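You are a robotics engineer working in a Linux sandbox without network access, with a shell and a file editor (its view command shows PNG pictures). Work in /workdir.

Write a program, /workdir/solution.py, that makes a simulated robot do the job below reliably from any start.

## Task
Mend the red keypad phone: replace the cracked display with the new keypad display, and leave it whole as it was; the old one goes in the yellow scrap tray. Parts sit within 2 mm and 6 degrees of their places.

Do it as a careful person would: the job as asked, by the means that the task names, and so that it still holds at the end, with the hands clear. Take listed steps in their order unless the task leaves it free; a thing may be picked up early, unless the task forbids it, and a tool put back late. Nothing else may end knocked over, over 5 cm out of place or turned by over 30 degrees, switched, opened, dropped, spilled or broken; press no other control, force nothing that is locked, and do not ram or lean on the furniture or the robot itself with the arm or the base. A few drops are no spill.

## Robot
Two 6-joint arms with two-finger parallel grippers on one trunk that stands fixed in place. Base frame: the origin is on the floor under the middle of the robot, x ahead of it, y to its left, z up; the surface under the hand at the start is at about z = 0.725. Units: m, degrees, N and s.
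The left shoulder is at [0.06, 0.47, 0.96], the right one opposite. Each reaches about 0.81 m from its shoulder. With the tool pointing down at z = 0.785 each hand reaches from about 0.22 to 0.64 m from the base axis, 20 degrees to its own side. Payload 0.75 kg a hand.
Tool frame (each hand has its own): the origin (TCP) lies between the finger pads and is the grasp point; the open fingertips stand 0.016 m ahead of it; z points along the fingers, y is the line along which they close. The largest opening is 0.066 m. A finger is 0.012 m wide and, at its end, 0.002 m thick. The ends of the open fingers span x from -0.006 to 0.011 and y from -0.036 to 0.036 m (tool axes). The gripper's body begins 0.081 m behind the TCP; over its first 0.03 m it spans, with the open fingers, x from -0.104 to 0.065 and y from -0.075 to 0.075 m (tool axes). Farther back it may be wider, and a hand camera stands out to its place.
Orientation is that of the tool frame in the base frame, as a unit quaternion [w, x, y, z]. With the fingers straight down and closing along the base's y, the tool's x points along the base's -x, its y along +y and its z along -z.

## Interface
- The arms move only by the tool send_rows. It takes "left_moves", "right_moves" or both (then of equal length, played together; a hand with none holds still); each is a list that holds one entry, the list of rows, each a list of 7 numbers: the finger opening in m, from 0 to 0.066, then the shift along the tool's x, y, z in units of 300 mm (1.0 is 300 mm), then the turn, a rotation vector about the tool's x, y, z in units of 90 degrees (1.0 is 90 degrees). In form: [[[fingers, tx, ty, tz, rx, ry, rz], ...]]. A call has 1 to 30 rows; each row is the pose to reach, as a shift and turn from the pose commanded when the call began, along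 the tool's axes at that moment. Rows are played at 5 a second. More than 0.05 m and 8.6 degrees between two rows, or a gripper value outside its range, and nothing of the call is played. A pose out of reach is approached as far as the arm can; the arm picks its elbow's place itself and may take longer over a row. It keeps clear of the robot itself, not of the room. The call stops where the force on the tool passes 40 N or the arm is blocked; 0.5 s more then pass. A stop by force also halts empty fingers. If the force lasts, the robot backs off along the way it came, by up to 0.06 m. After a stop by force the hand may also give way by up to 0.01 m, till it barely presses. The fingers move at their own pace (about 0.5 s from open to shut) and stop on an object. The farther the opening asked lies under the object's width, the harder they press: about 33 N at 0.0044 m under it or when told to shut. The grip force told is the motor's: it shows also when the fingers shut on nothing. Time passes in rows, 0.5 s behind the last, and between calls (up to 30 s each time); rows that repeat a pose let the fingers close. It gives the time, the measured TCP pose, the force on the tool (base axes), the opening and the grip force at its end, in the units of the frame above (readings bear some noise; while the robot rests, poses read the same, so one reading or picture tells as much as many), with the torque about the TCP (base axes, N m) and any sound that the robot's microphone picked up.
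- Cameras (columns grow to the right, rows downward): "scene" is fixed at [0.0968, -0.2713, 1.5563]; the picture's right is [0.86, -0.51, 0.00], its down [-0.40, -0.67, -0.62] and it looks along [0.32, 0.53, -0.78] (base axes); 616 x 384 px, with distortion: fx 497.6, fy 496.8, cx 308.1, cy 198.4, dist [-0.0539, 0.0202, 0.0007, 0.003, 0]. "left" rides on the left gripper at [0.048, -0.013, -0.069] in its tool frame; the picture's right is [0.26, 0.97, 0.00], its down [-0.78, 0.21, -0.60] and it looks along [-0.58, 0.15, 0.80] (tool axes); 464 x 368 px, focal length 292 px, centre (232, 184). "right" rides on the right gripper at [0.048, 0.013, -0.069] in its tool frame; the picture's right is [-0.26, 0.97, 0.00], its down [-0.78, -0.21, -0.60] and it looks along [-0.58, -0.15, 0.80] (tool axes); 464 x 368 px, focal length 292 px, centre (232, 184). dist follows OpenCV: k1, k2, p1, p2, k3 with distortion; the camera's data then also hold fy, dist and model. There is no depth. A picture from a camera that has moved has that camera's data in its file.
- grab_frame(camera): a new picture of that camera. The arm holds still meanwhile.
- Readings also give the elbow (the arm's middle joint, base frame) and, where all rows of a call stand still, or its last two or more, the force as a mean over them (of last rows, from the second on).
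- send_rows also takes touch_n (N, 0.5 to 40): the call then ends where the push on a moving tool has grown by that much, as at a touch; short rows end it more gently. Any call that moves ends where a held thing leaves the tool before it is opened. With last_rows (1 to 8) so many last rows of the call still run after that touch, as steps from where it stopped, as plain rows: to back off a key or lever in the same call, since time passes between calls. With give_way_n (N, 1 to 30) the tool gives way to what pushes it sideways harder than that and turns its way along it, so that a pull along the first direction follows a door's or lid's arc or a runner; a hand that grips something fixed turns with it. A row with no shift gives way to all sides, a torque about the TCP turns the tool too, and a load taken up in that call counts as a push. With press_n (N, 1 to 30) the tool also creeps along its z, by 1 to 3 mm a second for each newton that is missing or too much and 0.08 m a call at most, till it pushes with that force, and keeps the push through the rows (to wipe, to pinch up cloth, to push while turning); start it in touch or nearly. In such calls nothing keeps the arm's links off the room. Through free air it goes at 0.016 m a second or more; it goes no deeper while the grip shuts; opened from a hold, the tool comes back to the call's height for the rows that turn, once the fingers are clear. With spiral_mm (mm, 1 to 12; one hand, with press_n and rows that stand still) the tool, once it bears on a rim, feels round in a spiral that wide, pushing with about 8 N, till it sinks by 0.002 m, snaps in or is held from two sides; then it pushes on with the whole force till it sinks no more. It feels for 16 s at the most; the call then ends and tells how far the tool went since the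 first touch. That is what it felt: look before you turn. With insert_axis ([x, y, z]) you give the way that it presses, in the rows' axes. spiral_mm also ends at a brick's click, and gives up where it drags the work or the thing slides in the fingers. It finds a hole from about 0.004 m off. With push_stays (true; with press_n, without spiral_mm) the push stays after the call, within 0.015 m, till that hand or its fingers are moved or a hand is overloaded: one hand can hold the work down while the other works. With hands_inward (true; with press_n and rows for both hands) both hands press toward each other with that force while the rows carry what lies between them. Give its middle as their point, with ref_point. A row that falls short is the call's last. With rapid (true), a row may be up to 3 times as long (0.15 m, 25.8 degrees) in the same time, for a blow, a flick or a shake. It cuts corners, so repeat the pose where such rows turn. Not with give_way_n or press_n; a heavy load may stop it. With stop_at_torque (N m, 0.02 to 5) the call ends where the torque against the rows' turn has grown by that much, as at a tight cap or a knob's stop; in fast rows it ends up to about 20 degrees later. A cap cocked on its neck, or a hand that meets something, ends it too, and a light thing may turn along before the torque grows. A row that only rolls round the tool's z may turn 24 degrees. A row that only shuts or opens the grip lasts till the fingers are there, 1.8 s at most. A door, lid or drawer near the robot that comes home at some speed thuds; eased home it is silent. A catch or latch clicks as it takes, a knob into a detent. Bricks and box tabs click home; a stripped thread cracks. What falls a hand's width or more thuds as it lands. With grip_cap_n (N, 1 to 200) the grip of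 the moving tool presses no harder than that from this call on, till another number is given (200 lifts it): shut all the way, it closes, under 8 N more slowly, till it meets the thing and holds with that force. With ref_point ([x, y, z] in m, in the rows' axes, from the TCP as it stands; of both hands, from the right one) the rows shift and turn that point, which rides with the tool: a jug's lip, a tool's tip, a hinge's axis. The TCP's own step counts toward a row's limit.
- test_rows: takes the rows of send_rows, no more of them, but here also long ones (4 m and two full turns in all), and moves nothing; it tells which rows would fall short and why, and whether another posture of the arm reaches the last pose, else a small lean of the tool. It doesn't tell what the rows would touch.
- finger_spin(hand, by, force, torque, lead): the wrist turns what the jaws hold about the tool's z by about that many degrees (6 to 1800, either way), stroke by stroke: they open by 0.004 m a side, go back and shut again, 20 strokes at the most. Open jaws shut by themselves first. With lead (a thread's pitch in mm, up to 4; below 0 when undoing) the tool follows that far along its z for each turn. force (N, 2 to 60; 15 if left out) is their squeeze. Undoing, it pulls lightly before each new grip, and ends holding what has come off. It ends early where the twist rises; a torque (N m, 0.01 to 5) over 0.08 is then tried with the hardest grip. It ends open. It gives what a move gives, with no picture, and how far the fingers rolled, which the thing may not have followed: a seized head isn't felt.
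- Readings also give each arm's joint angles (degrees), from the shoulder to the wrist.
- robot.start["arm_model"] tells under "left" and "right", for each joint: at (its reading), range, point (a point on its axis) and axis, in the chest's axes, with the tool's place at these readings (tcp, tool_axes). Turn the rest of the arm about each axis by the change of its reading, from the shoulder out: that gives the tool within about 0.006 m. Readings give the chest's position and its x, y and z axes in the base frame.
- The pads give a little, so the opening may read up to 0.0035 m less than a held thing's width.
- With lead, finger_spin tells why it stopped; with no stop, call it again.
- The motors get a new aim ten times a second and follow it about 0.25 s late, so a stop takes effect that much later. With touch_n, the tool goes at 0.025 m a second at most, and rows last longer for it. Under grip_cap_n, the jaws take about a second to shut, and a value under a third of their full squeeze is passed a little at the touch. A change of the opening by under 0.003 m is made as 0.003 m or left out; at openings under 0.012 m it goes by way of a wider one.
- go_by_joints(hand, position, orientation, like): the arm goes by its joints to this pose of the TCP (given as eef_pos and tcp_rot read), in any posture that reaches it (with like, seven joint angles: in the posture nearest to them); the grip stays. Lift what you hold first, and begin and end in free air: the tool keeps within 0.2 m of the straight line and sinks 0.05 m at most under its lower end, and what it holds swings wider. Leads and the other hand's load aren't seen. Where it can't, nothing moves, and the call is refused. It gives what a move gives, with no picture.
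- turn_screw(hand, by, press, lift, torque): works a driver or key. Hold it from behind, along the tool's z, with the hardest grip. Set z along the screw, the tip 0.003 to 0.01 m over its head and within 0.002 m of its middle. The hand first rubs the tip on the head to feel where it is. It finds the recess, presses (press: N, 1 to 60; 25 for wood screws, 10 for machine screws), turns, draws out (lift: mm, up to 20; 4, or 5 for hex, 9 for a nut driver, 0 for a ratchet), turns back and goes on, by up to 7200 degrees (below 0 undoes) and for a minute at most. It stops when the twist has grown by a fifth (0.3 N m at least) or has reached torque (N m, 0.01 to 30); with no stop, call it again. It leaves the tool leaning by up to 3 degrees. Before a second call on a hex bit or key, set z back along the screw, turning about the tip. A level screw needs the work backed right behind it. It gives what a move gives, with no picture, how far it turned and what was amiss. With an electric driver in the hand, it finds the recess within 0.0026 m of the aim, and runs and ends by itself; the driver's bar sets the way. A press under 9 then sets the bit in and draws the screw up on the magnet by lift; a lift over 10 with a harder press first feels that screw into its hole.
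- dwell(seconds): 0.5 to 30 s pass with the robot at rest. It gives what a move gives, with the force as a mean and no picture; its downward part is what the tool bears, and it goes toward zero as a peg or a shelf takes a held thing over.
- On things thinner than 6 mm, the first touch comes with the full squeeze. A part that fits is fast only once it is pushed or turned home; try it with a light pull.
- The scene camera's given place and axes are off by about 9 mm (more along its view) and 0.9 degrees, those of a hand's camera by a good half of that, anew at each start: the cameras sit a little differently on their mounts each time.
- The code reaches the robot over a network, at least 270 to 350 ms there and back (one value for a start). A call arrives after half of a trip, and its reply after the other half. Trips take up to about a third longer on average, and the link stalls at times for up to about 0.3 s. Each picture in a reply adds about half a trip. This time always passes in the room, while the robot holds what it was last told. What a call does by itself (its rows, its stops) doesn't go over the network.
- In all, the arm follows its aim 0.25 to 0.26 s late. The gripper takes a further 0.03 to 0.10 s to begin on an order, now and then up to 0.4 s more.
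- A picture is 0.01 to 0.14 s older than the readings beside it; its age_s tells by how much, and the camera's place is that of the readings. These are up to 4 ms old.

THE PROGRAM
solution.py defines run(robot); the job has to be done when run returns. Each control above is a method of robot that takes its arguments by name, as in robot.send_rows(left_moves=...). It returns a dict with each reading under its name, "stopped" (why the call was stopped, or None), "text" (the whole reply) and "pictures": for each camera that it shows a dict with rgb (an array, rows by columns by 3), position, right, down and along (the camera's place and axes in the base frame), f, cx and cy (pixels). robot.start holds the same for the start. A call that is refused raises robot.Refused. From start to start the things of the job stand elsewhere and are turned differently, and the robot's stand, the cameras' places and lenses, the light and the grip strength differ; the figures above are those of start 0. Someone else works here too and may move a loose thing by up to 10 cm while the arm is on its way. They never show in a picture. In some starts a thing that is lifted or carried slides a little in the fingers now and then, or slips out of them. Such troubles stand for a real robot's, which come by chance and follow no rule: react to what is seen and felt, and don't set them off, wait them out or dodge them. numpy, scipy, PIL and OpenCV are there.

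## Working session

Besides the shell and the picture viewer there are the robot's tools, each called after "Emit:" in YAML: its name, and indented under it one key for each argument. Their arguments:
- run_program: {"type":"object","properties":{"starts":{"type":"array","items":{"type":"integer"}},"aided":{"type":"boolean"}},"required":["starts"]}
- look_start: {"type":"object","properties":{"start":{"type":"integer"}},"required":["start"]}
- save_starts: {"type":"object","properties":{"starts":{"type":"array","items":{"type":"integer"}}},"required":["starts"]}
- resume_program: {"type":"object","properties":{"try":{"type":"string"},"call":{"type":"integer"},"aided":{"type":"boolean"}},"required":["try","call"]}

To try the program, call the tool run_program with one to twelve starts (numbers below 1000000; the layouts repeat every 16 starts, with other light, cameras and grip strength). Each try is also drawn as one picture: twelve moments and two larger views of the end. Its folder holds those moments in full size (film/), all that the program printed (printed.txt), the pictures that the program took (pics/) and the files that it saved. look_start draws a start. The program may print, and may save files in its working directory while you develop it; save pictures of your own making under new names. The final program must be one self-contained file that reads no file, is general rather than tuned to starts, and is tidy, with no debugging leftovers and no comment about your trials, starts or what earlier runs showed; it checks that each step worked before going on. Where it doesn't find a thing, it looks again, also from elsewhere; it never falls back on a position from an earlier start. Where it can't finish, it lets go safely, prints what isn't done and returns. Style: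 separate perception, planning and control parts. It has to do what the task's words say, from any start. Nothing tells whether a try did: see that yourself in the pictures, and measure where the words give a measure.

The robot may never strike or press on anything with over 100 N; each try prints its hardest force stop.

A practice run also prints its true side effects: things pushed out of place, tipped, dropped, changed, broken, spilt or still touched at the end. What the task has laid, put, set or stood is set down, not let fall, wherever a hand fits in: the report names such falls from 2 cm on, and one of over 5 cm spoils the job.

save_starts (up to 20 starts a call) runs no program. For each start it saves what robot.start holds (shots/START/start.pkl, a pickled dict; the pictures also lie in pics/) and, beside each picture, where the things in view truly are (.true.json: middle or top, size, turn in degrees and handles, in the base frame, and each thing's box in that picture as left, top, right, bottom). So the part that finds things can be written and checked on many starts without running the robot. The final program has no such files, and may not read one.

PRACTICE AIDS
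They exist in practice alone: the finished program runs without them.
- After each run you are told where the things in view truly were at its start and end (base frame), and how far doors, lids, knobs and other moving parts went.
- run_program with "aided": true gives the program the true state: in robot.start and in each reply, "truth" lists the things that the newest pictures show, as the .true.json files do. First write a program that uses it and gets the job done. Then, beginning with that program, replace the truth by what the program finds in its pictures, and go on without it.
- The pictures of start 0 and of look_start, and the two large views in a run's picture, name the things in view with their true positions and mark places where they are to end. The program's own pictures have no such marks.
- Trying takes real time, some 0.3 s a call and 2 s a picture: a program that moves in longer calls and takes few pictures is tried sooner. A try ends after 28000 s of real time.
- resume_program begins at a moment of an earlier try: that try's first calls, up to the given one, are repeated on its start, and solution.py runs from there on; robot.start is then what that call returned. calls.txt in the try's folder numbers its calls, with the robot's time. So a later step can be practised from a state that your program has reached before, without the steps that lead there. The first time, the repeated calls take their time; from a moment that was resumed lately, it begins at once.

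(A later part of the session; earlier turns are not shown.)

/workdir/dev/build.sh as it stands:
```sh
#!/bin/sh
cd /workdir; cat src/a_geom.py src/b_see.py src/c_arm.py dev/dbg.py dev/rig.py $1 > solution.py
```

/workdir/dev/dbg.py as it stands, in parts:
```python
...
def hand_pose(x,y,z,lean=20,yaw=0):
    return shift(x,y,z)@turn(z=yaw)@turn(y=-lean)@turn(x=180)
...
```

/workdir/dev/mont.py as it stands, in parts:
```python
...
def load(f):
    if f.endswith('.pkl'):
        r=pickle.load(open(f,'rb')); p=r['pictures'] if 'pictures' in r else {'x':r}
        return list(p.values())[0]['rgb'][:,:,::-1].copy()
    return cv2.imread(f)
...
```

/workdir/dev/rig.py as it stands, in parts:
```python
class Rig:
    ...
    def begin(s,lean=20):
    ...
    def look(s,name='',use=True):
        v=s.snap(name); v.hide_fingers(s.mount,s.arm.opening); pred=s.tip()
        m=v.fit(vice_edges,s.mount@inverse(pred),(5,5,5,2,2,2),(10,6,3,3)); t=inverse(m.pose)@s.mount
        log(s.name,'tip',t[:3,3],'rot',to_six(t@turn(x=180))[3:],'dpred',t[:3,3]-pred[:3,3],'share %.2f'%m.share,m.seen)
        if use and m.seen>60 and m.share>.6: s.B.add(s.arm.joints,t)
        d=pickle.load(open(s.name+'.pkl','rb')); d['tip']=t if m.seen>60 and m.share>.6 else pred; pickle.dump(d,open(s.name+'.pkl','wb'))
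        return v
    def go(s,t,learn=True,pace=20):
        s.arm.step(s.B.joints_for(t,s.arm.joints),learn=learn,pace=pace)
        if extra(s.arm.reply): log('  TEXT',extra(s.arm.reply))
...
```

```bash
cd /workdir && cat src/a_geom.py src/b_see.py
```

```text
import cv2
import numpy as np
from scipy.spatial.transform import Rotation


# ---------------------------------------------------------------- geometry

def pose(rotation=None, position=(0.0, 0.0, 0.0)):
    m = np.eye(4)
    if rotation is not None:
        m[:3, :3] = rotation
    m[:3, 3] = position
    return m


def shift(x=0.0, y=0.0, z=0.0):
    return pose(None, (x, y, z))


def rotation_of(vector):
    return cv2.Rodrigues(np.array(vector, float))[0]


def vector_of(rotation):
    return Rotation.from_matrix(rotation).as_rotvec()


def turn(x=0.0, y=0.0, z=0.0):
    """A pure turn, given as a rotation vector in degrees."""
    return pose(rotation_of(np.radians([x, y, z])))


def inverse(m):
    return pose(m[:3, :3].T, -m[:3, :3].T @ m[:3, 3])


def to_pose(six):
    """Shift (mm) and rotation vector (degrees) as a pose."""
    return pose(rotation_of(np.radians(six[3:])), six[:3])


def to_six(m):
    return np.r_[m[:3, 3], np.degrees(vector_of(m[:3, :3]))]


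def apply(m, points):
    return np.asarray(points, float) @ m[:3, :3].T + m[:3, 3]


def square_up(matrix):
    u, _, vt = np.linalg.svd(matrix)
    return u @ vt


def unit(v):
    return v / np.linalg.norm(v, axis=-1, keepdims=True)


def heading(m):
    return np.degrees(np.arctan2(m[1, 0], m[0, 0]))


def slant(m):
    return np.degrees(np.arccos(np.clip(m[2, 2], -1, 1)))


def least_squares(residuals, x, rounds=6):
    x = np.array(x, float)
    for _ in range(rounds):
        r = residuals(x)
        jac = np.array([(residuals(x + 1e-4 * e) - r) / 1e-4 for e in np.eye(len(x))]).T
        step = np.linalg.lstsq(jac, -r, rcond=None)[0]
        x += step
        if np.abs(step).max() < 1e-3:
            break
    return x


TIP = shift(3.4, 0.0, 16.0)


class Kinematics:
    """Pose of the point between the fingertips for six joint angles (degrees), and back."""

    def __init__(self, start, hand):
        model = start["arm_model"][hand]
        self.moving = [i for i, axis in enumerate(model["axis"]) if np.linalg.norm(axis) > 0.5]
        chest = np.array(start["chest position"])
        self.rest = np.array(model["at"])[self.moving]
        self.range = np.array(model["range"])[self.moving]
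        self.points = (np.array(model["point"])[self.moving] + chest) * 1000
        self.axes = unit(np.array(model["axis"])[self.moving])
        self.tip = pose(square_up(np.array(model["tool_axes"]).T), (model["tcp"] + chest) * 1000) @ TIP
        self.shoulder = self.points[1]
        self.wrist = apply(inverse(self.tip), self.points[4])
        self.span = np.linalg.norm(self.points[2] - self.shoulder) + np.linalg.norm(self.points[4] - self.points[2])

    def solve_chain(self, joints):
        m, axes, points = np.eye(4), [], []
        for axis, point, angle in zip(self.axes, self.points, np.radians(joints - self.rest)):
            axes.append(m[:3, :3] @ axis)
            points.append(apply(m, point))
            r = rotation_of(axis * angle)
            m = m @ pose(r, point - r @ point)
        m = m @ self.tip
        axes = np.array(axes)
        return m, np.vstack([np.radians(np.cross(axes, m[:3, 3] - np.array(points))).T, axes.T])

    def forward(self, joints):
        return self.solve_chain(joints)[0]

    def joints_for(self, target, near):
        joints = np.array(near, float)
        for _ in range(60):
            m, jac = self.solve_chain(joints)
            miss = np.r_[target[:3, 3] - m[:3, 3], np.degrees(vector_of(target[:3, :3] @ m[:3, :3].T))]
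            if np.abs(miss).max() < 1e-4:
                break
            step = np.linalg.solve(jac.T @ jac + 1e-4 * np.eye(6), jac.T @ miss)
            joints += step * min(1.0, 12.0 / np.abs(step).max())
        return joints

    def spare_reach(self, target):
        return self.span - np.linalg.norm(apply(target, self.wrist) - self.shoulder)


# -------------------------------------------------------------- perception

BRIGHT = np.array([1.0, 1.0, 1.0]) / 3
BLUE_ON_GREEN = np.array([0.0, -1.0, 1.0])
RED = np.array([1.0, -0.5, -0.5])
NOT_GREEN = np.array([0.7, -1.0, 0.3])


class Edges:
    """Sample points of a thing's edges. Across each, toward the inside, the colour rises along `tint`."""

    def __init__(self, points, along, outward, tint):
        self.points = np.array(points, float)
        self.along, self.outward, self.tint = (
            np.array(np.broadcast_to(a, self.points.shape), float) for a in (along, outward, tint))

    def __add__(self, other):
        return Edges(*(np.vstack([a, b]) for a, b in zip(self.fields(), other.fields())))

    def fields(self):
        return self.points, self.along, self.outward, self.tint

    def where(self, keep):
        return Edges(*(a[keep] for a in self.fields()))

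    def moved(self, m):
        r = m[:3, :3].T
        return Edges(apply(m, self.points), self.along @ r, self.outward @ r, self.tint)


def rounded_rectangle(x0, x1, half_width, radius=1.0, spacing=1.5):
    """Points round a rectangle that is centred on the x axis, with their outward normals."""
    corners = np.array([(x1 - radius, half_width - radius), (x0 + radius, half_width - radius),
                        (x0 + radius, radius - half_width), (x1 - radius, radius - half_width)])
    points, normals = [], []
    for k, corner in enumerate(corners):
        count = int(radius * np.pi / 2 / spacing) if radius > 2 else 0
        for angle in (k + (np.arange(count) + 0.5) / max(count, 1)) * np.pi / 2:
            normals.append((np.cos(angle), np.sin(angle)))
            points.append(corner + radius * np.array(normals[-1]))
        side = corners[(k + 1) % 4] - corner
        normal = np.round([np.cos((k + 1) * np.pi / 2), np.sin((k + 1) * np.pi / 2)])
        count = max(2, int(np.linalg.norm(side) / spacing))
        for t in (np.arange(count) + 0.5) / count:
            normals.append(normal)
            points.append(corner + t * side + radius * normal)
    return np.array(points), np.array(normals)


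def contour(shape, top, tint, bottom=None, eye=None):
    """Edges of an outline at the height `top`; with `bottom`, the prism's silhouette as seen from `eye`."""
    points, normals = shape
    z = np.full(len(points), float(top))
    if bottom is not None:
        z[((eye[:2] - points) * normals).sum(1) > 0] = bottom
    outward = np.c_[normals, np.zeros(len(points))]
    return Edges(np.c_[points, z], np.cross((0, 0, 1.0), outward), outward, tint)


def finger_edges(opening):
    edges = None
    back = np.linspace(2, 34, 24)[:, None]
    for side in (-1, 1):
        y = side * (opening / 2 - 0.1)
        far, near = np.array([-0.357, side * 0.1, -1]), np.array([0.207, side * 0.427, -1])
        end = np.linspace(-3.4, 3.4, 10)[:, None] * (1, 0, 0) + (0, y, 0)
        finger = (Edges(end, (1, 0, 0), (0, 0, 1), -BRIGHT)
                  + Edges((-4.86, y, 0) + back * far, far, (-1, 0, 0), -BRIGHT)
                  + Edges((4.86, y + side * 2.25, 0) + back * near, near, (1, 0, 0), -BRIGHT))
        edges = finger if edges is None else edges + finger
    return edges


def finger_corners(opening, side):
    y = opening / 2
    corners = [(x + slope * t, side * (y + depth + lean * t), -t)
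               for t in (0, 55) for x, slope in ((-4.9, -0.36), (4.9, 0.21)) for depth, lean in ((0, 0.1), (2.3, 0.43))]
    return np.array(corners)


class Match:
    """A fitted pose (thing to camera), and how much of the thing's outline bears it out."""

    def __init__(self, found, seen, share, spread):
        self.pose, self.seen, self.share, self.spread = found, seen, share, spread


class View:
    """One picture of a hand camera."""

    def __init__(self, picture):
        self.rgb = picture["rgb"]
        self.image = cv2.GaussianBlur(self.rgb.astype(np.float32), (0, 0), 0.7)
        self.focal = picture["f"]
        self.centre = np.array([picture["cx"], picture["cy"]]) - 0.5
        self.hidden = np.ones(self.rgb.shape[:2], np.uint8)
        self.hidden[3:-3, 3:-3] = 0

    def project(self, points):
        return points[..., :2] / np.maximum(points[..., 2:], 1.0) * self.focal + self.centre

    @staticmethod
    def sample(image, pixels, kind=cv2.INTER_LINEAR):
        grid = pixels.reshape(len(pixels), -1, 2).astype(np.float32)
        values = cv2.remap(image, grid, None, kind, borderMode=cv2.BORDER_REPLICATE)
        return values.reshape(pixels.shape[:-1] + image.shape[2:])

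    def shadow_of(self, points, margin=3):
        mask = np.zeros_like(self.hidden)
        hull = cv2.convexHull(np.clip(self.project(points), -4000, 4000).round().astype(np.int32))
        cv2.fillConvexPoly(mask, hull, 1)
        return cv2.dilate(mask, np.ones((2 * margin + 1, 2 * margin + 1)))

    def hide_fingers(self, mount, opening):
        for side in (-1, 1):
            self.hidden |= self.shadow_of(apply(mount, finger_corners(opening, side)))

    def normals(self, edges):
        """Pixels of edges given in the camera's frame, and their outward normals in the picture."""
        pixels = self.project(edges.points)
        along = unit(self.project(edges.points + 0.1 * edges.along) - pixels)
        normals = along[:, ::-1] * (1, -1)
        outward = self.project(edges.points + 0.1 * edges.outward) - pixels
        return pixels, normals * np.where((normals * outward).sum(1) < 0, -1, 1)[:, None]

    def search(self, edges, reach, hidden, weakest=7.0):
        """For each edge point: how far outward the picture's edge lies, if one is found within `reach`."""
        pixels, normals = self.normals(edges)
        spots = np.arange(-reach - 1, reach + 1.01, 0.25)
        lines = pixels[:, None] + spots[:, None] * normals[:, None]
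        profile = (self.sample(self.image, lines) * edges.tint[:, None]).sum(2)
        blocked = self.sample(hidden, lines[:, 4:-4], cv2.INTER_NEAREST) > 0
        spots, drop = spots[4:-4], np.where(blocked, 0, profile[:, :-8] - profile[:, 8:])
        best = (drop * (1 - 0.4 * (spots / reach) ** 2)).argmax(1)
        peak = drop[np.arange(len(drop)), best]
        weight = np.clip(drop - 0.7 * peak[:, None], 0, None) * (np.abs(spots - spots[best][:, None]) < 2)
        offset = (weight * spots).sum(1) / (weight.sum(1) + 1e-9)
        middle = len(spots) // 2
        seen = ~blocked[:, max(middle - 6, 0):middle + 7].any(1)
        found = seen & (peak > weakest) & (best > 0) & (best < len(spots) - 1)
        return pixels + offset[:, None] * normals, normals, seen, found

    def fit(self, model, guess, sigma, reaches=(8, 5, 3, 3), hidden=None, start=None):
        """Fits model(eye) to the picture. `sigma` tells how far (mm, degrees, in the thing's axes) `guess` may be off."""
        hidden = self.hidden if hidden is None else self.hidden | hidden
        m = guess if start is None else start
        prior = np.diag(1 / np.array(sigma, float) ** 2)
        for reach in reaches:
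            edges = model(inverse(m)[:3, 3])
            targets, normals, seen, found = self.search(edges.moved(m), reach, hidden)
            scale = max(0.45, reach / 6)
            for _ in range(5):
                points = apply(m, edges.points)
                miss = ((self.project(points) - targets) * normals).sum(1)
                slope = np.c_[normals, -(normals * points[:, :2]).sum(1) / points[:, 2]] * self.focal / points[:, 2:]
                slope = slope @ m[:3, :3]
                jac = np.c_[slope, np.radians(np.cross(edges.points, slope))]
                weight = found / (1 + (miss / scale) ** 2) / (3 * scale) ** 2
                info = jac.T @ (jac * weight[:, None]) + prior
                m = m @ to_pose(-np.linalg.solve(info, jac.T @ (weight * miss) + prior @ to_six(inverse(guess) @ m)))
        good = found & (np.abs(miss) < 0.9)
        self.last = (edges, m, seen, found, miss)
        return Match(m, int(good.sum()), good.sum() / max(seen.sum(), 1), np.sqrt(np.diag(np.linalg.inv(info))))

    def contrast(self, edges, poses, width):
        """How well the edges stand out at each of many poses, forgiving a miss of about `width` pixels."""
        image = cv2.GaussianBlur(self.image, (0, 0), width * 0.7)
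        _, normals = self.normals(edges.moved(poses[len(poses) // 2]))
        pixels = self.project(np.einsum("kij,nj->kni", poses[:, :3, :3], edges.points) + poses[:, None, :3, 3])
        drop = ((self.sample(image, pixels - width * normals) - self.sample(image, pixels + width * normals))
                * edges.tint).sum(2)
        return (np.tanh(drop / 25) * (self.sample(self.hidden, pixels, cv2.INTER_NEAREST) == 0)).mean(1)

    def scan(self, model, guess, spans, spacing, width=2.0):
        """The best of a grid of shifts (x, y, z in the thing's axes) round `guess`, with its contrast."""
        axes = [np.arange(-int(s / spacing), int(s / spacing) + 1) * spacing for s in spans]
        shifts = np.stack(np.meshgrid(*axes, indexing="ij"), -1).reshape(-1, 3)
        poses = np.repeat(guess[None], len(shifts), 0)
        poses[:, :3, 3] += shifts @ guess[:3, :3].T
        scores = self.contrast(model(inverse(guess)[:3, 3]), poses, width)
        return poses[scores.argmax()], scores.max()


def camera_pose(picture):
    return pose(square_up(np.array([picture["right"], picture["down"], picture["along"]]).T),
                np.array(picture["position"]) * 1000)


def find_mount(view, nominal, opening):
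    """Pose of the fingertips in the camera's frame, from the fingers' own outline."""
    edges = finger_edges(opening)
    start, _ = view.scan(lambda eye: edges, nominal, (14, 12, 16), 1.5, 3.0)
    return view.fit(lambda eye: edges, nominal, (6, 6, 8, 0.4, 0.4, 0.4), (10, 6, 4, 3, 3), start=start)


VICE_SHAPE = rounded_rectangle(-79.8, 79.8, 41.85, 6.3, 2.0)


def vice_edges(eye):
    return contour(VICE_SHAPE, 11.5, BLUE_ON_GREEN, 0.0, eye)


class Bearings:
    """Where the fingertips truly are on the bench (origin: on the mat under the phone's middle).

    The joints read wrong by nearly constant angles. These and the bench's place are fitted
    to all sightings of the vice; what the last sighting leaves over is carried along.
    """

    def __init__(self, kin, bench):
        self.kin, self.first = kin, bench
        self.values = np.zeros(12)
        self.bench = bench
        self.sightings = []

    def add(self, joints, tip):
        self.sightings = [s for s in self.sightings if np.abs(s[0] - joints).max() > 3][-14:] + [(joints, tip)]
        loose = np.array([1.2, 1.0, 1.0, 1.0, 3.0, 3.0, 20, 20, 4, 0.4, 0.4, 4])

        def residuals(x):
            into = inverse(self.first @ to_pose(x[6:]))
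            misses = [to_six(inverse(t) @ into @ self.kin.forward(q + x[:6])) / (0.8, 0.8, 0.8, 0.2, 0.2, 0.2)
                      for q, t in self.sightings]
            return np.r_[np.concatenate(misses), x / loose]

        self.values = least_squares(residuals, self.values, 3)
        self.bench = self.kin.forward(joints + self.values[:6]) @ inverse(tip)

    def tip(self, joints):
        return inverse(self.bench) @ self.kin.forward(joints + self.values[:6])

    def joints_for(self, tip, near):
        return self.kin.joints_for(self.bench @ tip, near + self.values[:6]) - self.values[:6]
```

```bash
cd /workdir && cat src/c_arm.py dev/dbg.py dev/rig.py dev/e7.py dev/mont.py
```

```text
# ---------------------------------------------------------------- control

class Arm:
    """Moves one arm in the frame of its own readings, making up for the friction of its joints.

    A joint follows its command only once that is a certain way (the slack) off a middle
    value (the sag); both are learnt from the readings as the arm moves.
    """

    def __init__(self, robot, hand):
        self.robot, self.hand = robot, hand
        self.kin = Kinematics(robot.start, hand)
        self.slack = np.array([0.38, 0.65, 0.5, 0.15, 0.15, 0.35])
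        self.sag = np.zeros(6)
        self.grip = 66.0
        self.take_reading(robot.start)
        self.command = self.tip.copy()

    def take_reading(self, reply):
        self.reply = reply
        w, x, y, z = reply[self.hand + "_tcp_rot"]
        tool = pose(Rotation.from_quat([x, y, z, w]).as_matrix(), np.array(reply[self.hand + "_eef_pos"]) * 1000)
        self.tip = tool @ TIP
        told = np.array(reply[self.hand + "_joint angles"])[self.kin.moving]
        self.joints = self.kin.joints_for(self.tip, told)
        self.opening = reply[self.hand + "_opening"] * 1000
        self.force = np.array(reply[self.hand + "_ft_force"])

    def play(self, tips, **options):
        """Plays one row for each commanded pose of the fingertips."""
        back = TIP @ inverse(self.command)
        rows = []
        for tip in tips:
            six = to_six(back @ tip @ inverse(TIP))
            rows.append([self.grip / 1000, *(six[:3] / 300).tolist(), *(six[3:] / 90).tolist()])
        self.take_reading(self.robot.send_rows(**{self.hand + "_moves": [rows]}, **options))
        self.command = tips[-1]
        return self.reply

    def jump(self, tip, like=None):
        """Goes through free air by the joints; the commanded pose is known exactly afterwards."""
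        tool = tip @ inverse(TIP)
        x, y, z, w = Rotation.from_matrix(tool[:3, :3]).as_quat().tolist()
        options = {}
        if like is not None:
            options["like"] = np.insert(like, 2, 0.0).tolist()
        self.take_reading(self.robot.go_by_joints(
            hand=self.hand, position=(tool[:3, 3] / 1000).tolist(), orientation=[w, x, y, z], **options))
        self.command = tip

    def step(self, goal, pace=20.0, learn=True):
        """One call toward the joint angles `goal`, ending with every joint in the middle of its slack."""
        before = self.joints
        move = goal - before
        sense = np.sign(move) * (np.abs(move) > 0.03)
        start, end = self.kin.forward(before), self.kin.forward(goal)
        way = to_six(inverse(start) @ end)
        count = int(np.clip(np.ceil(max(np.linalg.norm(way[:3]) / pace, np.linalg.norm(way[3:]) / 5)), 1, 26))
        tips, last = [], before
        for k in range(1, count + 1):
            joints = self.kin.joints_for(start @ to_pose(way * k / count), last)
            if count > 1:
                sense = np.clip((joints - last) / 0.05, -1, 1)
            tips.append(self.kin.forward(joints - self.sag + sense * self.slack))
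            last = joints
        self.play(tips + tips[-1:] + [self.kin.forward(goal - self.sag)])
        if learn:
            self.learn(goal, before, sense)

    def learn(self, goal, before, sense):
        miss = np.clip(self.joints - goal, -0.6, 0.6) * (np.abs(sense) > 0.99)
        self.sag += 0.45 * miss
        self.slack = np.clip(self.slack - 0.2 * miss * sense, 0.05, 1.3)

import pickle, time, os
np.set_printoptions(precision=2, suppress=True, linewidth=170)
_LOG = open('log.txt','a')
def log(*a):
    print(*a, file=_LOG, flush=True)
def truth(r, name):
    for t in r.get('truth',[]):
        if t['name']==name: return t
def extra(r):
    return [l for l in r['text'].split('\n') if not l.startswith(('left_','right_','left joints','right joints','chest','time_s'))]
def hand_pose(x,y,z,lean=20,yaw=0):
    return shift(x,y,z)@turn(z=yaw)@turn(y=-lean)@turn(x=180)
def overlay(view, fits=None, s=2):
    im=cv2.resize(view.rgb[:,:,::-1],None,fx=s,fy=s,interpolation=cv2.INTER_CUBIC)
    for edges,m,seen,found,miss in fits or [view.last]:
        for p,a,b,c in zip(view.project(apply(m,edges.points)),seen,found,miss):
            col=(255,0,0) if not a else (0,0,255) if not b else (0,255,255) if abs(c)>.9 else (255,0,255)
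            cv2.circle(im,tuple(np.round((p*s+(s-1)/2)*8).astype(int).tolist()),8,col,-1,shift=3)
    return im
import io, types
class _P(pickle.Pickler):
    def persistent_id(s,o):
        if type(o).__name__=='Robot': return 'ROBOT'
        if isinstance(o,(type,types.FunctionType)) and globals().get(o.__name__) is o and o.__module__ not in ('builtins',) and not o.__module__.startswith(('numpy','scipy')): return 'G:'+o.__name__
def freeze(o,path):
    with open(path,'wb') as f: _P(f).dump(o)
def thaw(path,robot=None):
    class U(pickle.Unpickler):
        def persistent_load(s,i): return robot if i=='ROBOT' else globals()[i[2:]]
    return U(open(path,'rb')).load()

class Rig:
    def __init__(s, robot, hand, load=None):
        s.robot=robot; s.hand=hand; s.n=0
        if load:
            s.__dict__.update(thaw(load,robot)); return
        s.arm=A=Arm(robot,hand)
        s.mount=inverse(camera_pose(robot.start['pictures'][hand]))@A.tip
        c=np.array(truth(robot.start,'phone vice')['centre'])*1000
        s.B=Bearings(A.kin,shift(c[0],c[1],729))
    def save(s,name):
        freeze(s.__dict__,name+'.state'); log('SAVED',name,'at t',s.arm.reply['time_s'])
    def begin(s,lean=20):
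        A=s.arm; sg=1 if s.hand=='left' else -1
        t=s.B.bench@hand_pose(0,0,150,lean)
        A.jump(t,A.kin.joints_for(t,np.array([45,20,80,-20*sg,50,-130.*sg])) if s.hand=='left' else None)
        s.go(hand_pose(10,0,110,lean))
        v=s.snap('cal'); m=find_mount(v,s.mount,A.opening); log('mount',to_six(inverse(s.mount)@m.pose),m.share,m.spread); s.mount=m.pose
        v.hide_fingers(s.mount,A.opening)
        g,sc=v.scan(vice_edges,s.mount@inverse(s.tip()),(35,35,0),2.5,4.)
        m=v.fit(vice_edges,g,(20,20,20,5,5,5),(20,12,8,5,3,3)); log('first',sc,m.share,m.seen)
        s.B.add(A.joints,inverse(m.pose)@s.mount)
    def tip(s): return s.B.tip(s.arm.joints)
    def snap(s,name):
        r=s.robot.grab_frame(camera=s.hand); s.n+=1; s.truth=r.get('truth',[])
        s.pic=r['pictures'][s.hand]; s.name=f'v{s.n:03d}_{name}'
        pickle.dump(dict(pictures={s.hand:s.pic},truth=s.truth,mount=s.mount,opening=s.arm.opening,tip=s.tip(),joints=s.arm.joints),open(s.name+'.pkl','wb'))
        return View(s.pic)
    def look(s,name='',use=True):
        v=s.snap(name); v.hide_fingers(s.mount,s.arm.opening); pred=s.tip()
        m=v.fit(vice_edges,s.mount@inverse(pred),(5,5,5,2,2,2),(10,6,3,3)); t=inverse(m.pose)@s.mount
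        log(s.name,'tip',t[:3,3],'rot',to_six(t@turn(x=180))[3:],'dpred',t[:3,3]-pred[:3,3],'share %.2f'%m.share,m.seen)
        if use and m.seen>60 and m.share>.6: s.B.add(s.arm.joints,t)
        d=pickle.load(open(s.name+'.pkl','rb')); d['tip']=t if m.seen>60 and m.share>.6 else pred; pickle.dump(d,open(s.name+'.pkl','wb'))
        return v
    def go(s,t,learn=True,pace=20):
        s.arm.step(s.B.joints_for(t,s.arm.joints),learn=learn,pace=pace)
        if extra(s.arm.reply): log('  TEXT',extra(s.arm.reply))
    def fine(s,t,tol=0.5,n=12):
        A=s.arm
        for i in range(n):
            now=s.tip(); e=t[:3,3]-now[:3,3]; a=np.degrees(vector_of(t[:3,:3]@now[:3,:3].T))
            if np.abs(e).max()<tol and np.abs(a).max()<1: break
            if np.abs(a).max()>=1 or np.abs(e).max()>4: s.go(t)
            else:
                J=A.kin.solve_chain(A.joints+s.B.values[:6])[1]
                A.step(A.joints+np.r_[np.linalg.solve(J[:3,:3],s.B.bench[:3,:3]@e*.8),0,0,0])
        log('fine',i,t[:3,3]-s.tip()[:3,3])
    def grip(s,g,rows=3,**kw):
        A=s.arm; A.grip=g; A.play([A.command]*rows,**kw); log('grip',g,'op',A.opening,A.reply[s.hand+'_grip_force'],'F',A.force,s.tip()[:3,3],extra(A.reply))
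    def things(s):
        for t in s.truth:
            if any(k in t['name'] for k in ('display','keypad','cover','sheet','dome','key')): log('   ',t['name'],t['centre'],t['size'],t['yaw'],t['tilt'],t['foot_top_z'])
def run(robot):
    R=Rig(robot,'left'); R.begin(); A=R.arm
    R.go(hand_pose(0,0,60)); R.look()
    R.fine(hand_pose(0,0,45),1); R.look()
    R.fine(hand_pose(0,0,29.5)); R.look('pre')
    R.save('pre')
    R.grip(0,grip_cap_n=20); R.look('gripped'); R.things()
    for z in (31,33,36,40,50,70):
        R.go(hand_pose(0,0,z),learn=False); log('F',A.force,A.opening); R.look('lift%d'%z); R.things()
    R.save('lifted')
import sys,cv2,numpy as np,pickle,os
def load(f):
    if f.endswith('.pkl'):
        r=pickle.load(open(f,'rb')); p=r['pictures'] if 'pictures' in r else {'x':r}
        return list(p.values())[0]['rgb'][:,:,::-1].copy()
    return cv2.imread(f)
def mont(files,out,cols=2,s=2,crop=None):
    ims=[]
    for f in files:
        im=load(f) if isinstance(f,str) else f
        if crop: im=im[crop[1]:crop[3],crop[0]:crop[2]]
        im=cv2.resize(im,None,fx=s,fy=s,interpolation=cv2.INTER_CUBIC)
        if isinstance(f,str): cv2.putText(im,os.path.basename(f)[:-4],(5,im.shape[0]-8),0,0.6,(0,255,255),2)
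        ims.append(im)
    H=max(i.shape[0] for i in ims); W=max(i.shape[1] for i in ims)
    ims=[cv2.copyMakeBorder(i,0,H-i.shape[0],0,W-i.shape[1],cv2.BORDER_CONSTANT) for i in ims]
    while len(ims)%cols: ims.append(ims[0]*0)
    cv2.imwrite(out,np.vstack([np.hstack(ims[i:i+cols]) for i in range(0,len(ims),cols)]))
if __name__=='__main__':
    mont(sys.argv[4:],sys.argv[1],int(sys.argv[2]),float(sys.argv[3]))
```

```bash
cd /workdir && ls runs runs/010_start3 && cat runs/010_start3/calls.txt | tail -12 && cat runs/010_start3/log.txt | cut -c1-220 | head -40 && python3 dev/mont.py tmp/m.png 2 2 runs/010_start3/v00{2,4,5}*.pkl runs/010_start3/v011*.pkl; cat dev/vis.py
```

```text
runs:
002_start1
003_start1
004_start3
005_start2
005_start8
006_start3
007_start3
008_start3
009_start3
010_start3

runs/010_start3:
calls.txt
film
film.png
lifted.state
log.txt
pics
pre.state
printed.txt
solution.py
v001_cal.pkl
v002_.pkl
v003_.pkl
v004_pre.pkl
v005_gripped.pkl
v006_lift31.pkl
v007_lift33.pkl
v008_lift36.pkl
v009_lift40.pkl
v010_lift50.pkl
v011_lift70.pkl
24 31.7 s send_rows
25 32.0 s grab_frame
26 33.6 s send_rows
27 33.9 s grab_frame
28 35.5 s send_rows
29 35.8 s grab_frame
30 37.4 s send_rows
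31 37.7 s grab_frame
32 39.3 s send_rows
33 39.6 s grab_frame
34 41.4 s send_rows
35 41.7 s grab_frame
mount [ 3.37 -0.89 -3.3   0.18  0.12  0.33] 0.954954954954955 [0.13 0.08 0.22 0.28 0.28 0.18]
first 0.7118413093054191 1.0 187
v002_ tip [-1.48  2.58 55.77] rot [  0.75 -19.63  -0.29] dpred [ 0.73  0.02 -0.15] share 1.00 164
fine 2 [ 0.26 -0.95  1.  ]
v003_ tip [-0.52  1.02 44.13] rot [  0.31 -19.98   0.28] dpred [-0.26  0.08  0.12] share 1.00 150
fine 11 [-0.31  0.69 -0.26]
v004_pre tip [ 0.54 -0.91 29.7 ] rot [ -0.79 -20.52   0.34] dpred [ 0.23 -0.23 -0.06] share 1.00 134
SAVED pre at t 27.5
grip 0 op 47.4 19.2 F [ 0.1 -0.5  0. ] [ 0.56 -0.28 29.68] []
v005_gripped tip [ 0.39 -0.   29.65] rot [ -0.57 -20.52   0.42] dpred [-0.18  0.28 -0.03] share 1.00 102
    new keypad display [0.368, 0.075, 0.738] [0.036, 0.051, 0.005] -90.0 0 [0.736, 0.741]
    grey keypad [0.343, 0.17, 0.763] [0.038, 0.046, 0.005] -90.0 0 [0.76, 0.765]
    keypad phone body [0.37, 0.17, 0.753] [0.048, 0.112, 0.008] -90.0 0 [0.749, 0.757]
    steel display bezel [0.392, 0.17, 0.76] [0.042, 0.057, 0.004] -90.0 0 [0.758, 0.761]
    red front cover [0.37, 0.17, 0.76] [0.048, 0.112, 0.008] -90.0 0 [0.756, 0.764]
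    cracked display [0.392, 0.17, 0.758] [0.036, 0.051, 0.005] -90.0 0 [0.755, 0.76]
  TEXT ['heard: pop']
F [-0.6 -1.3 -1.2] 47.4
v006_lift31 tip [ 0.22  0.2  29.95] rot [ -0.37 -19.87   0.11] dpred [ 0.11 -0.09  0.12] share 1.00 101
    new keypad display [0.368, 0.075, 0.738] [0.036, 0.051, 0.005] -90.0 0 [0.736, 0.741]
    grey keypad [0.342, 0.17, 0.763] [0.038, 0.046, 0.005] -90.0 0 [0.76, 0.765]
    keypad phone body [0.37, 0.17, 0.753] [0.048, 0.112, 0.008] -90.0 0 [0.749, 0.757]
    steel display bezel [0.391, 0.17, 0.76] [0.042, 0.057, 0.004] -90.0 0 [0.758, 0.761]
    red front cover [0.37, 0.17, 0.76] [0.048, 0.112, 0.008] -90.0 0 [0.756, 0.764]
    cracked display [0.391, 0.17, 0.758] [0.036, 0.051, 0.005] -90.0 0 [0.755, 0.76]
F [ 0.3  0.5 -0.3] 47.4
v007_lift33 tip [ 0.5  -0.41 32.25] rot [ -0.18 -20.08   0.13] dpred [ 0.18 -0.06  0.03] share 1.00 103
    new keypad display [0.367, 0.075, 0.738] [0.036, 0.051, 0.005] -90.0 0 [0.736, 0.741]
    grey keypad [0.342, 0.17, 0.763] [0.038, 0.046, 0.005] -90.0 0 [0.76, 0.765]
    keypad phone body [0.37, 0.17, 0.753] [0.048, 0.112, 0.008] -90.0 0 [0.749, 0.757]
    steel display bezel [0.391, 0.17, 0.76] [0.042, 0.057, 0.004] -90.0 0 [0.758, 0.761]
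    red front cover [0.37, 0.17, 0.762] [0.048, 0.112, 0.008] -90.0 0 [0.758, 0.767]
    cracked display [0.391, 0.17, 0.758] [0.036, 0.051, 0.005] -90.0 0 [0.755, 0.76]
F [ 1.1 -0.1 -0.5] 47.4
v008_lift36 tip [-0.26 -0.53 34.01] rot [ -0.03 -19.78  -0.1 ] dpred [ 0.16  0.02 -0.35] share 1.00 102
    new keypad display [0.367, 0.075, 0.738] [0.036, 0.051, 0.005] -90.0 0 [0.736, 0.741]
    grey keypad [0.342, 0.17, 0.763] [0.038, 0.046, 0.005] -90.0 0 [0.76, 0.765]
    keypad phone body [0.37, 0.17, 0.753] [0.048, 0.112, 0.008] -90.0 0 [0.749, 0.757]
    steel display bezel [0.391, 0.17, 0.76] [0.042, 0.057, 0.004] -90.0 0 [0.758, 0.761]
    red front cover [0.369, 0.17, 0.764] [0.048, 0.112, 0.008] -90.0 0 [0.76, 0.768]
def T(R=np.eye(3), p=(0,0,0)):
    M=np.eye(4); M[:3,:3]=R; M[:3,3]=p; return M
def inv(M):
    return T(M[:3,:3].T, -M[:3,:3].T@M[:3,3])
def ap(M,P): return np.asarray(P)@M[:3,:3].T+M[:3,3]
def twist(v): return T(cv2.Rodrigues(np.array(v[3:],float))[0], v[:3])
def campose(pic):
    R=np.array([pic['right'],pic['down'],pic['along']]).T
    u,_,vt=np.linalg.svd(R); return T(u@vt, np.array(pic['position'])*1000)
def proj(P,f=291.6,c=(231.5,183.5)): return P[...,:2]/P[...,2:]*f+c
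def rrect(x0,x1,y0,y1,r,n=None,step=2.0):
    """points and outward normals around a rounded rectangle"""
    P=[];N=[]
    cs=[(x1-r,y1-r),(x0+r,y1-r),(x0+r,y0+r),(x1-r,y0+r)]
    n=n or (max(2,int((x1-x0)/step)),max(2,int((y1-y0)/step)),int(r*1.57/step) if r>2 else 0)
    for k,c in enumerate(cs):
        for a in (k+(np.arange(n[2])+.5)/max(1,n[2]))*np.pi/2:
            N.append((np.cos(a),np.sin(a))); P.append(np.array(c)+r*np.array(N[-1]))
        a=(k+1)*np.pi/2; nn=np.array((np.cos(a),np.sin(a))); m=n[k%2]
        for t in (np.arange(m)+.5)/m:
            N.append(nn); P.append(np.array(c)*(1-t)+np.array(cs[(k+1)%4])*t+r*nn)
    return np.array(P),np.array(N)
def sample(img,uv):
    m=uv.reshape(len(uv),-1,2).astype(np.float32)
    return cv2.remap(img,m,None,cv2.INTER_LINEAR,borderMode=cv2.BORDER_REPLICATE).reshape(uv.shape[:-1]+img.shape[2:])
def getpic(f):
    r=pickle.load(open(f,'rb')); return list(r['pictures'].values())[0]
def rectify(rgb,M,z,x0,x1,y0,y1,s=8):
    xs=np.arange(x1,x0,-1/s); ys=np.arange(y1,y0,-1/s)
    X,Y=np.meshgrid(xs,ys,indexing='ij'); uv=proj(ap(M,np.stack([X,Y,X*0+z],-1)))
    return cv2.remap(rgb,uv[...,0].astype(np.float32),uv[...,1].astype(np.float32),cv2.INTER_CUBIC)
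def grid(im,x0,x1,y0,y1,s=8,d=10):
    im=im.copy()
    for x in range(int(np.ceil(x0/d))*d,int(x1)+1,d):
        v=int(round((x1-x)*s)); cv2.line(im,(0,v),(10,v),(255,255,0),1); cv2.putText(im,str(x),(12,v+4),0,0.4,(255,255,0),1)
        for y in range(int(np.ceil(y0/d))*d,int(y1)+1,d): cv2.circle(im,(int(round((y1-y)*s)),v),1,(255,255,0),-1)
    for y in range(int(np.ceil(y0/d))*d,int(y1)+1,d):
        u=int(round((y1-y)*s)); cv2.line(im,(u,0),(u,10),(255,255,0),1); cv2.putText(im,str(y),(u-10,22),0,0.4,(255,255,0),1)
    return im
def ba(resv,G,keys,poses,scale,iters=6):
    """resv(j,G,M)->residuals of view j; Gauss-Newton with Cauchy weights"""
    G=dict(G); poses=list(poses); k=len(keys); n=k+6*len(poses)
    for it in range(iters):
        H=np.zeros((n,n)); b=np.zeros(n); al=[]
        for j,M in enumerate(poses):
            r=resv(j,G,M); al.append(r)
            J=np.array([(resv(j,{**G,a:G[a]+1e-4},M)-r)/1e-4 for a in keys]+[(resv(j,G,M@twist(e*1e-5))-r)/1e-5 for e in np.eye(6)]).T
            w=1/(1+(r/scale)**2); ix=np.r_[np.arange(k),k+6*j+np.arange(6)]
            H[np.ix_(ix,ix)]+=J.T@(J*w[:,None]); b[ix]+=J.T@(w*r)
        x=-np.linalg.solve(H+1e-3*np.eye(n),b)
        for a,d in zip(keys,x): G[a]+=d
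        poses=[M@twist(x[k+6*j:k+6*j+6]) for j,M in enumerate(poses)]
    sd=np.sqrt(np.diag(np.linalg.inv(H+1e-3*np.eye(n)))[:k])*scale
    return G,poses,np.median(np.abs(np.concatenate(al))),sd
```

View /workdir/tmp/m.png

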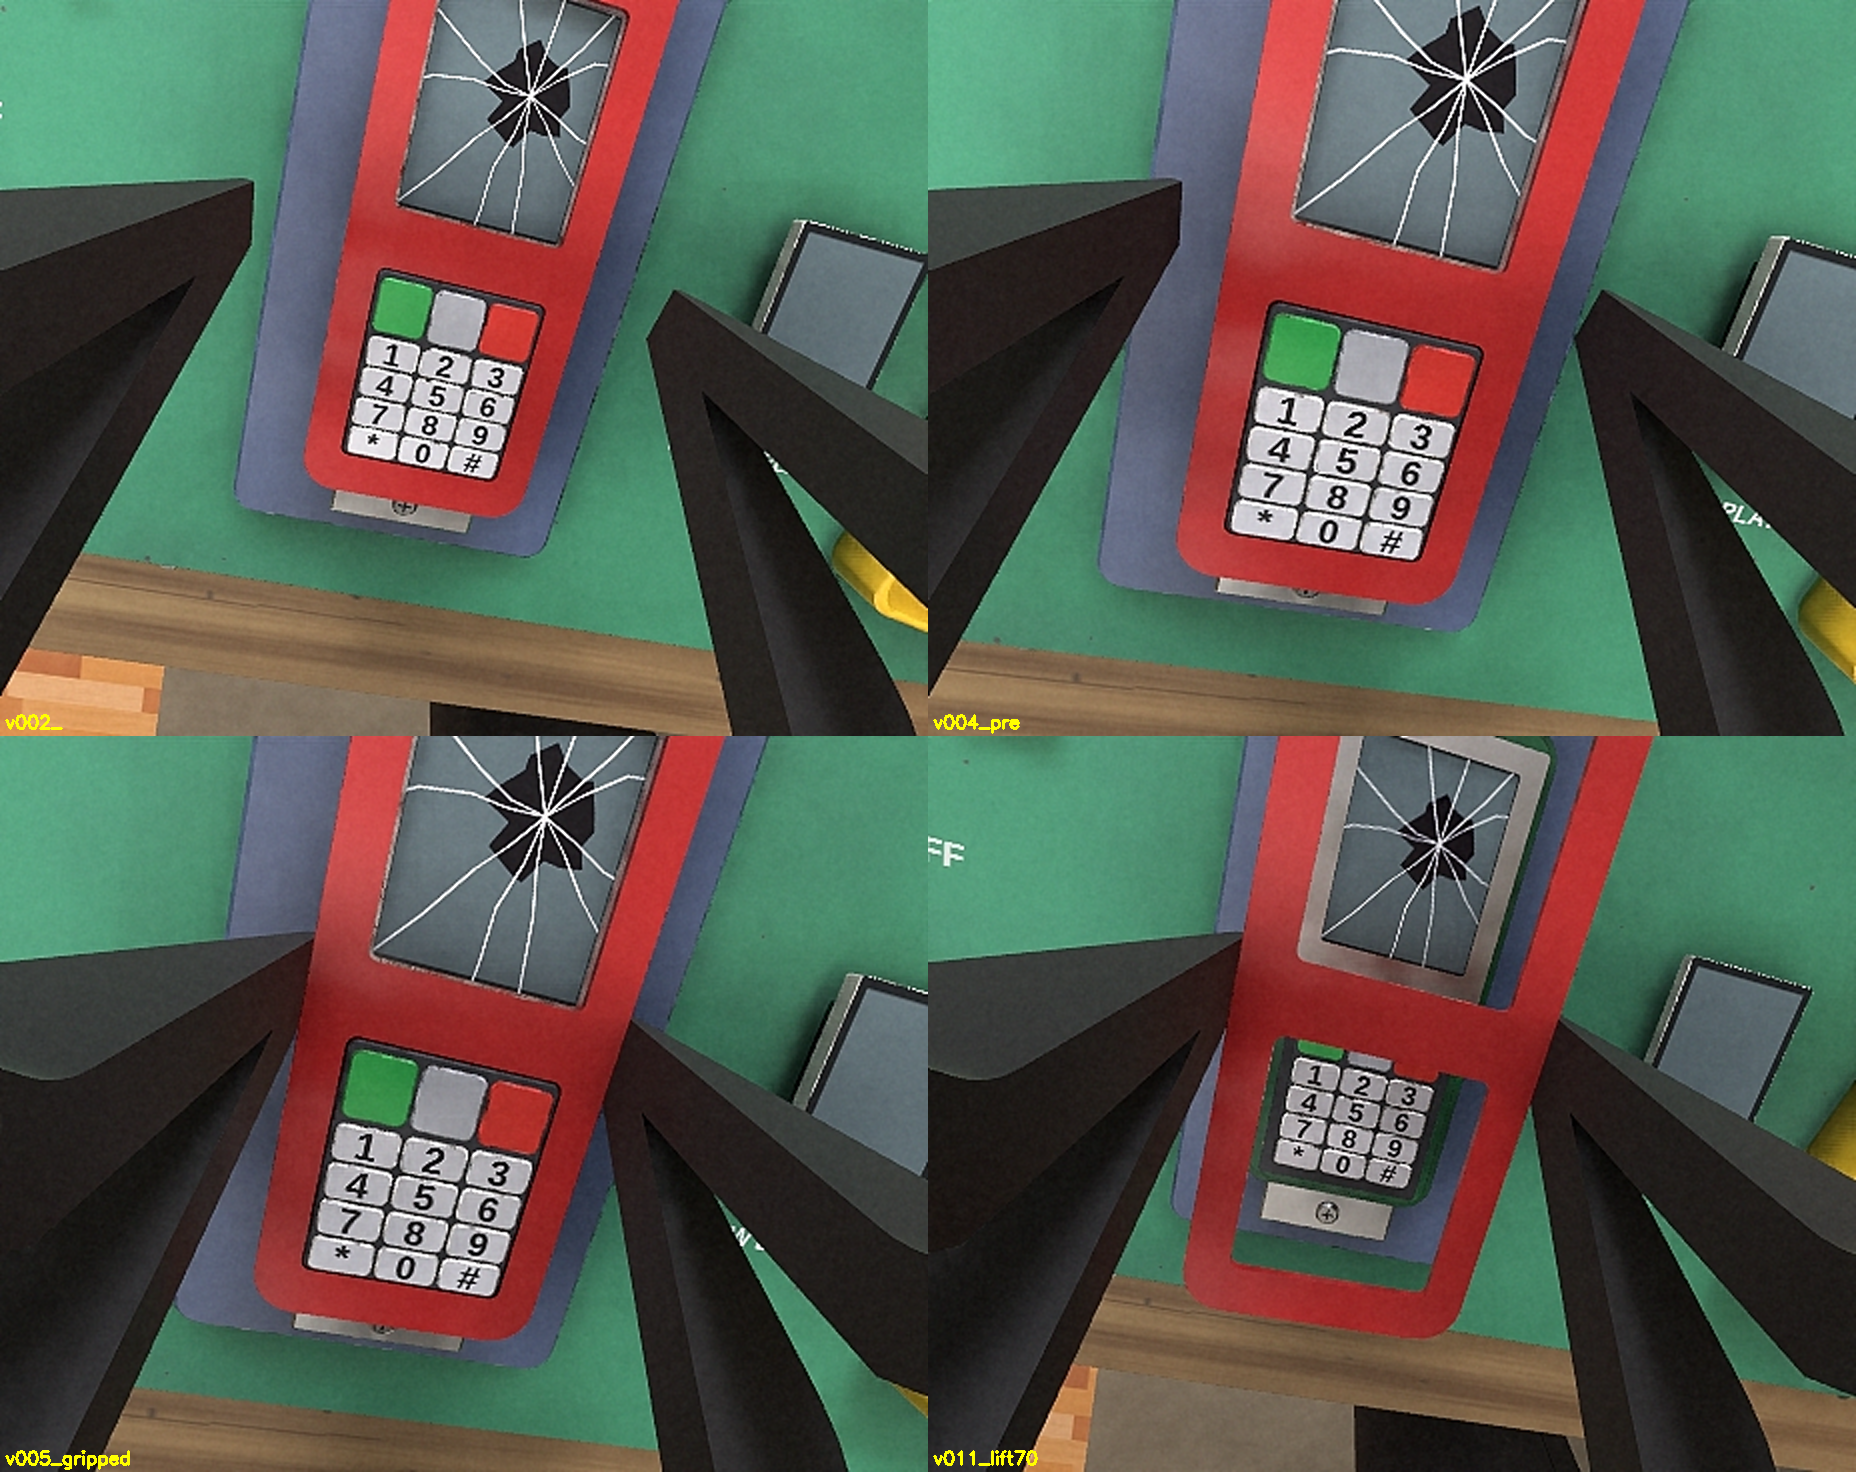

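View /workdir/start0/pics/000_scene.png

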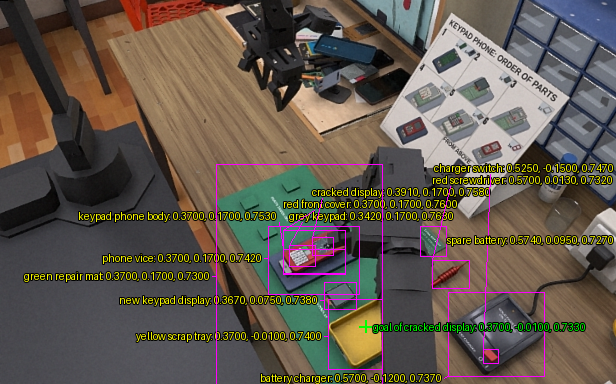

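```bash
cd /workdir && cat > tmp/p1.py <<'E'
import sys,pickle,cv2,numpy as np
exec(open('dev/vis.py').read())
P=pickle.load(open('tmp/poses3.pkl','rb')); print(type(P), P.keys() if isinstance(P,dict) else len(P))
E
python3 tmp/p1.py; python3 dev/mont.py tmp/m.png 2 2 runs/004_start3/b{5,19,20,21}.pkl
```

```text
<class 'dict'> dict_keys([0, 1, 2, 3, 4, 7, 8, 9, 10, 11, 12, 13, 14, 15, 18, 22])
```

View /workdir/tmp/m.png

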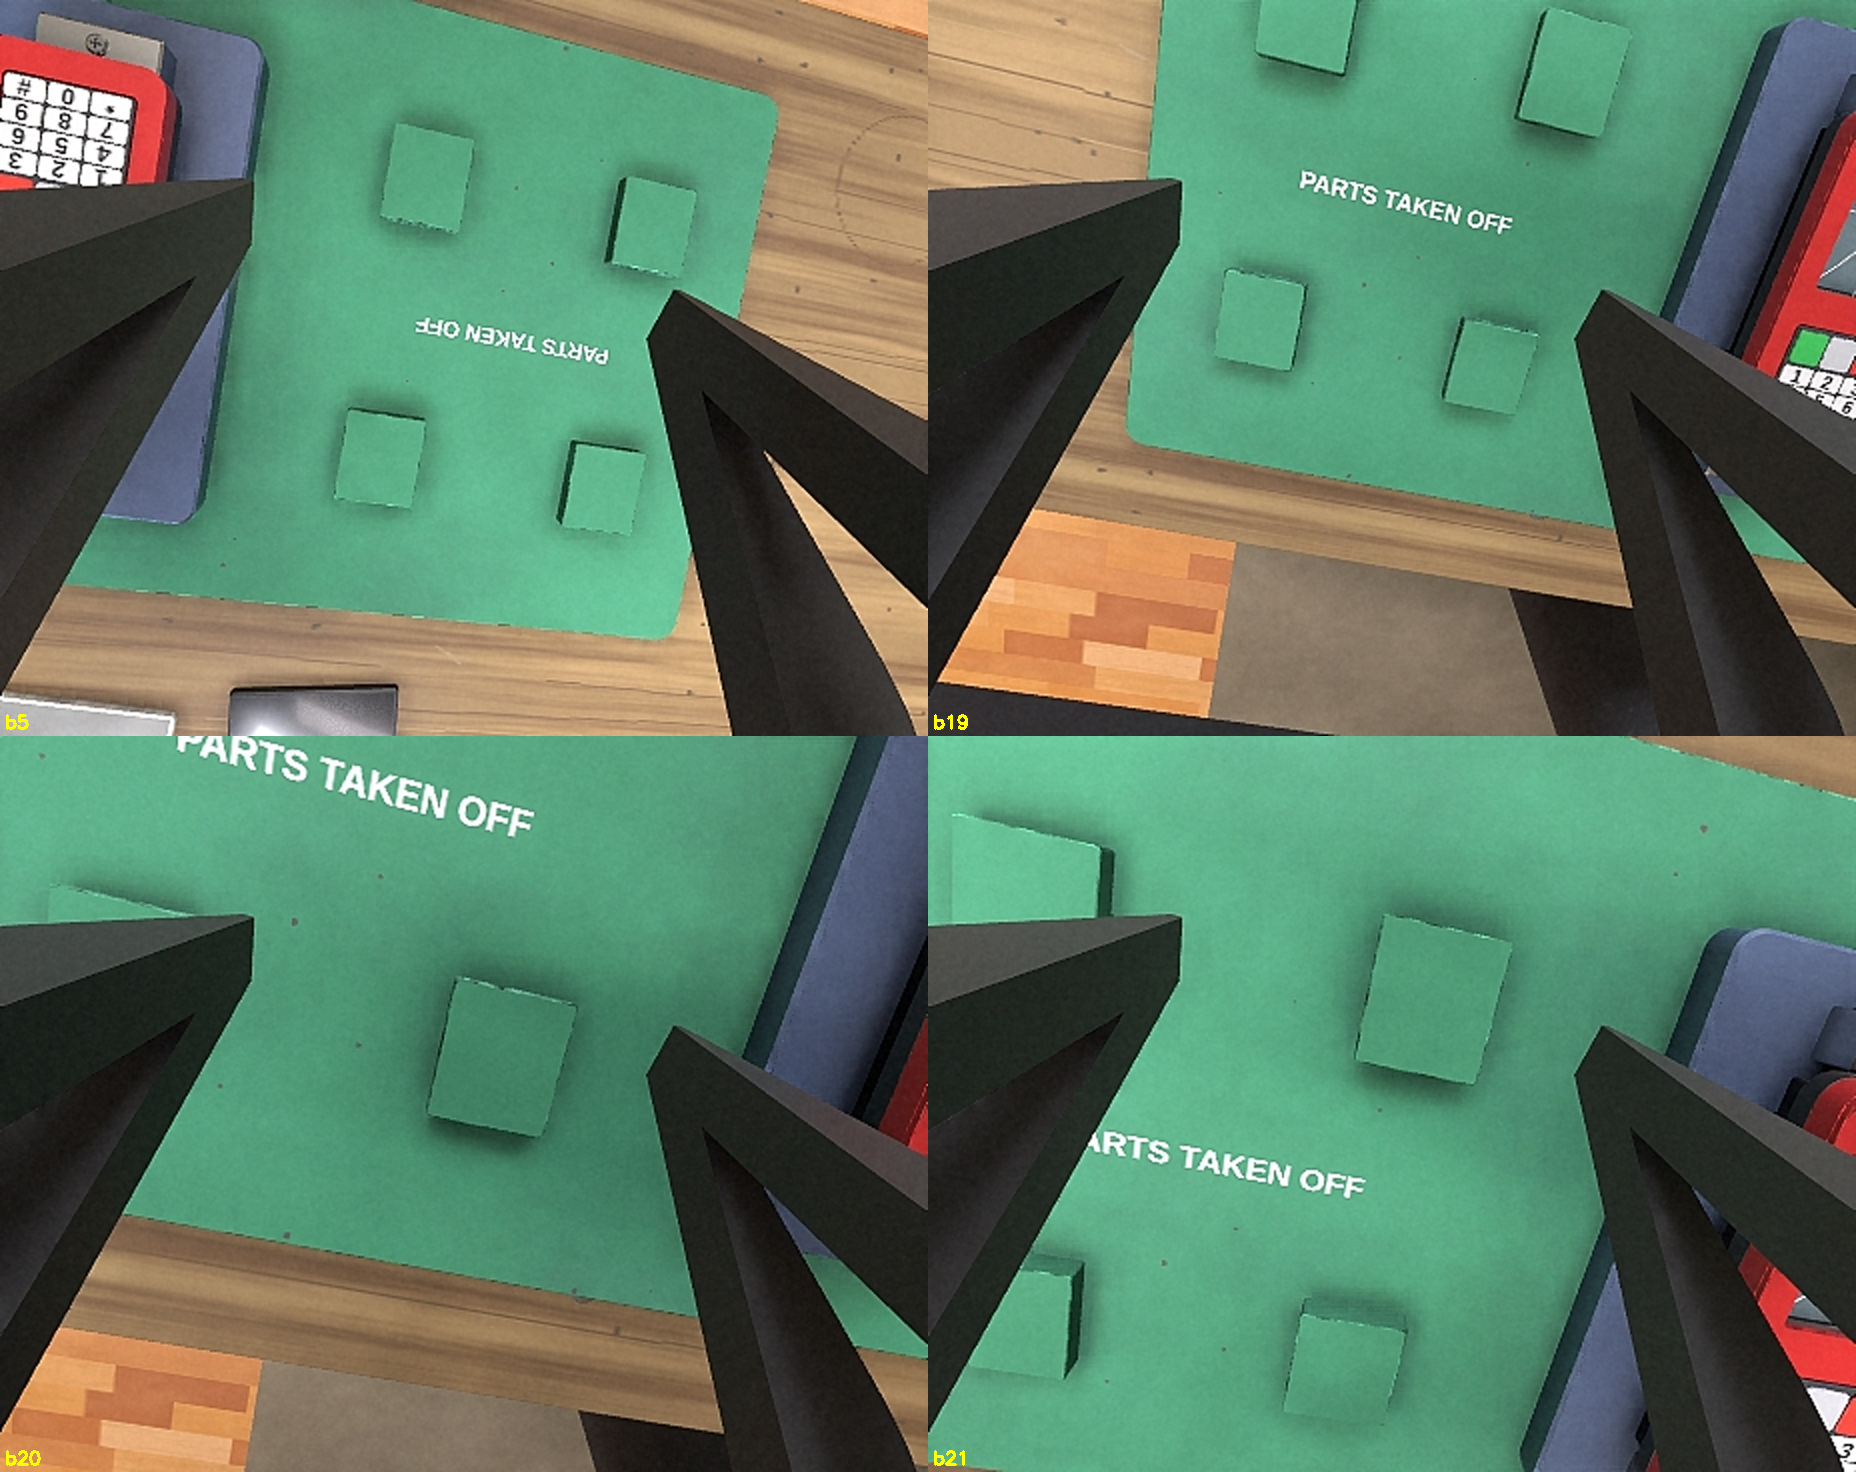

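```bash
cd /workdir && cat > dev/e8.py <<'E'
def run(robot):
    R=Rig(robot,'left'); R.begin(); A=R.arm
    for p in [(0,0,70),(30,30,90),(-30,30,90),(0,60,110),(0,90,120),(0,-50,100),(0,-80,100)]:
        R.go(hand_pose(*p)); R.look()
    for p in [(0,-95,50),(0,-95,25),(0,-180,80),(0,0,100),(0,140,110),(50,100,50),(-50,100,50),(-50,180,50),(50,180,50)]:
        R.go(hand_pose(*p)); R.look(use=False)
E
dev/build.sh dev/e8.py
```

```text
(no output)
```

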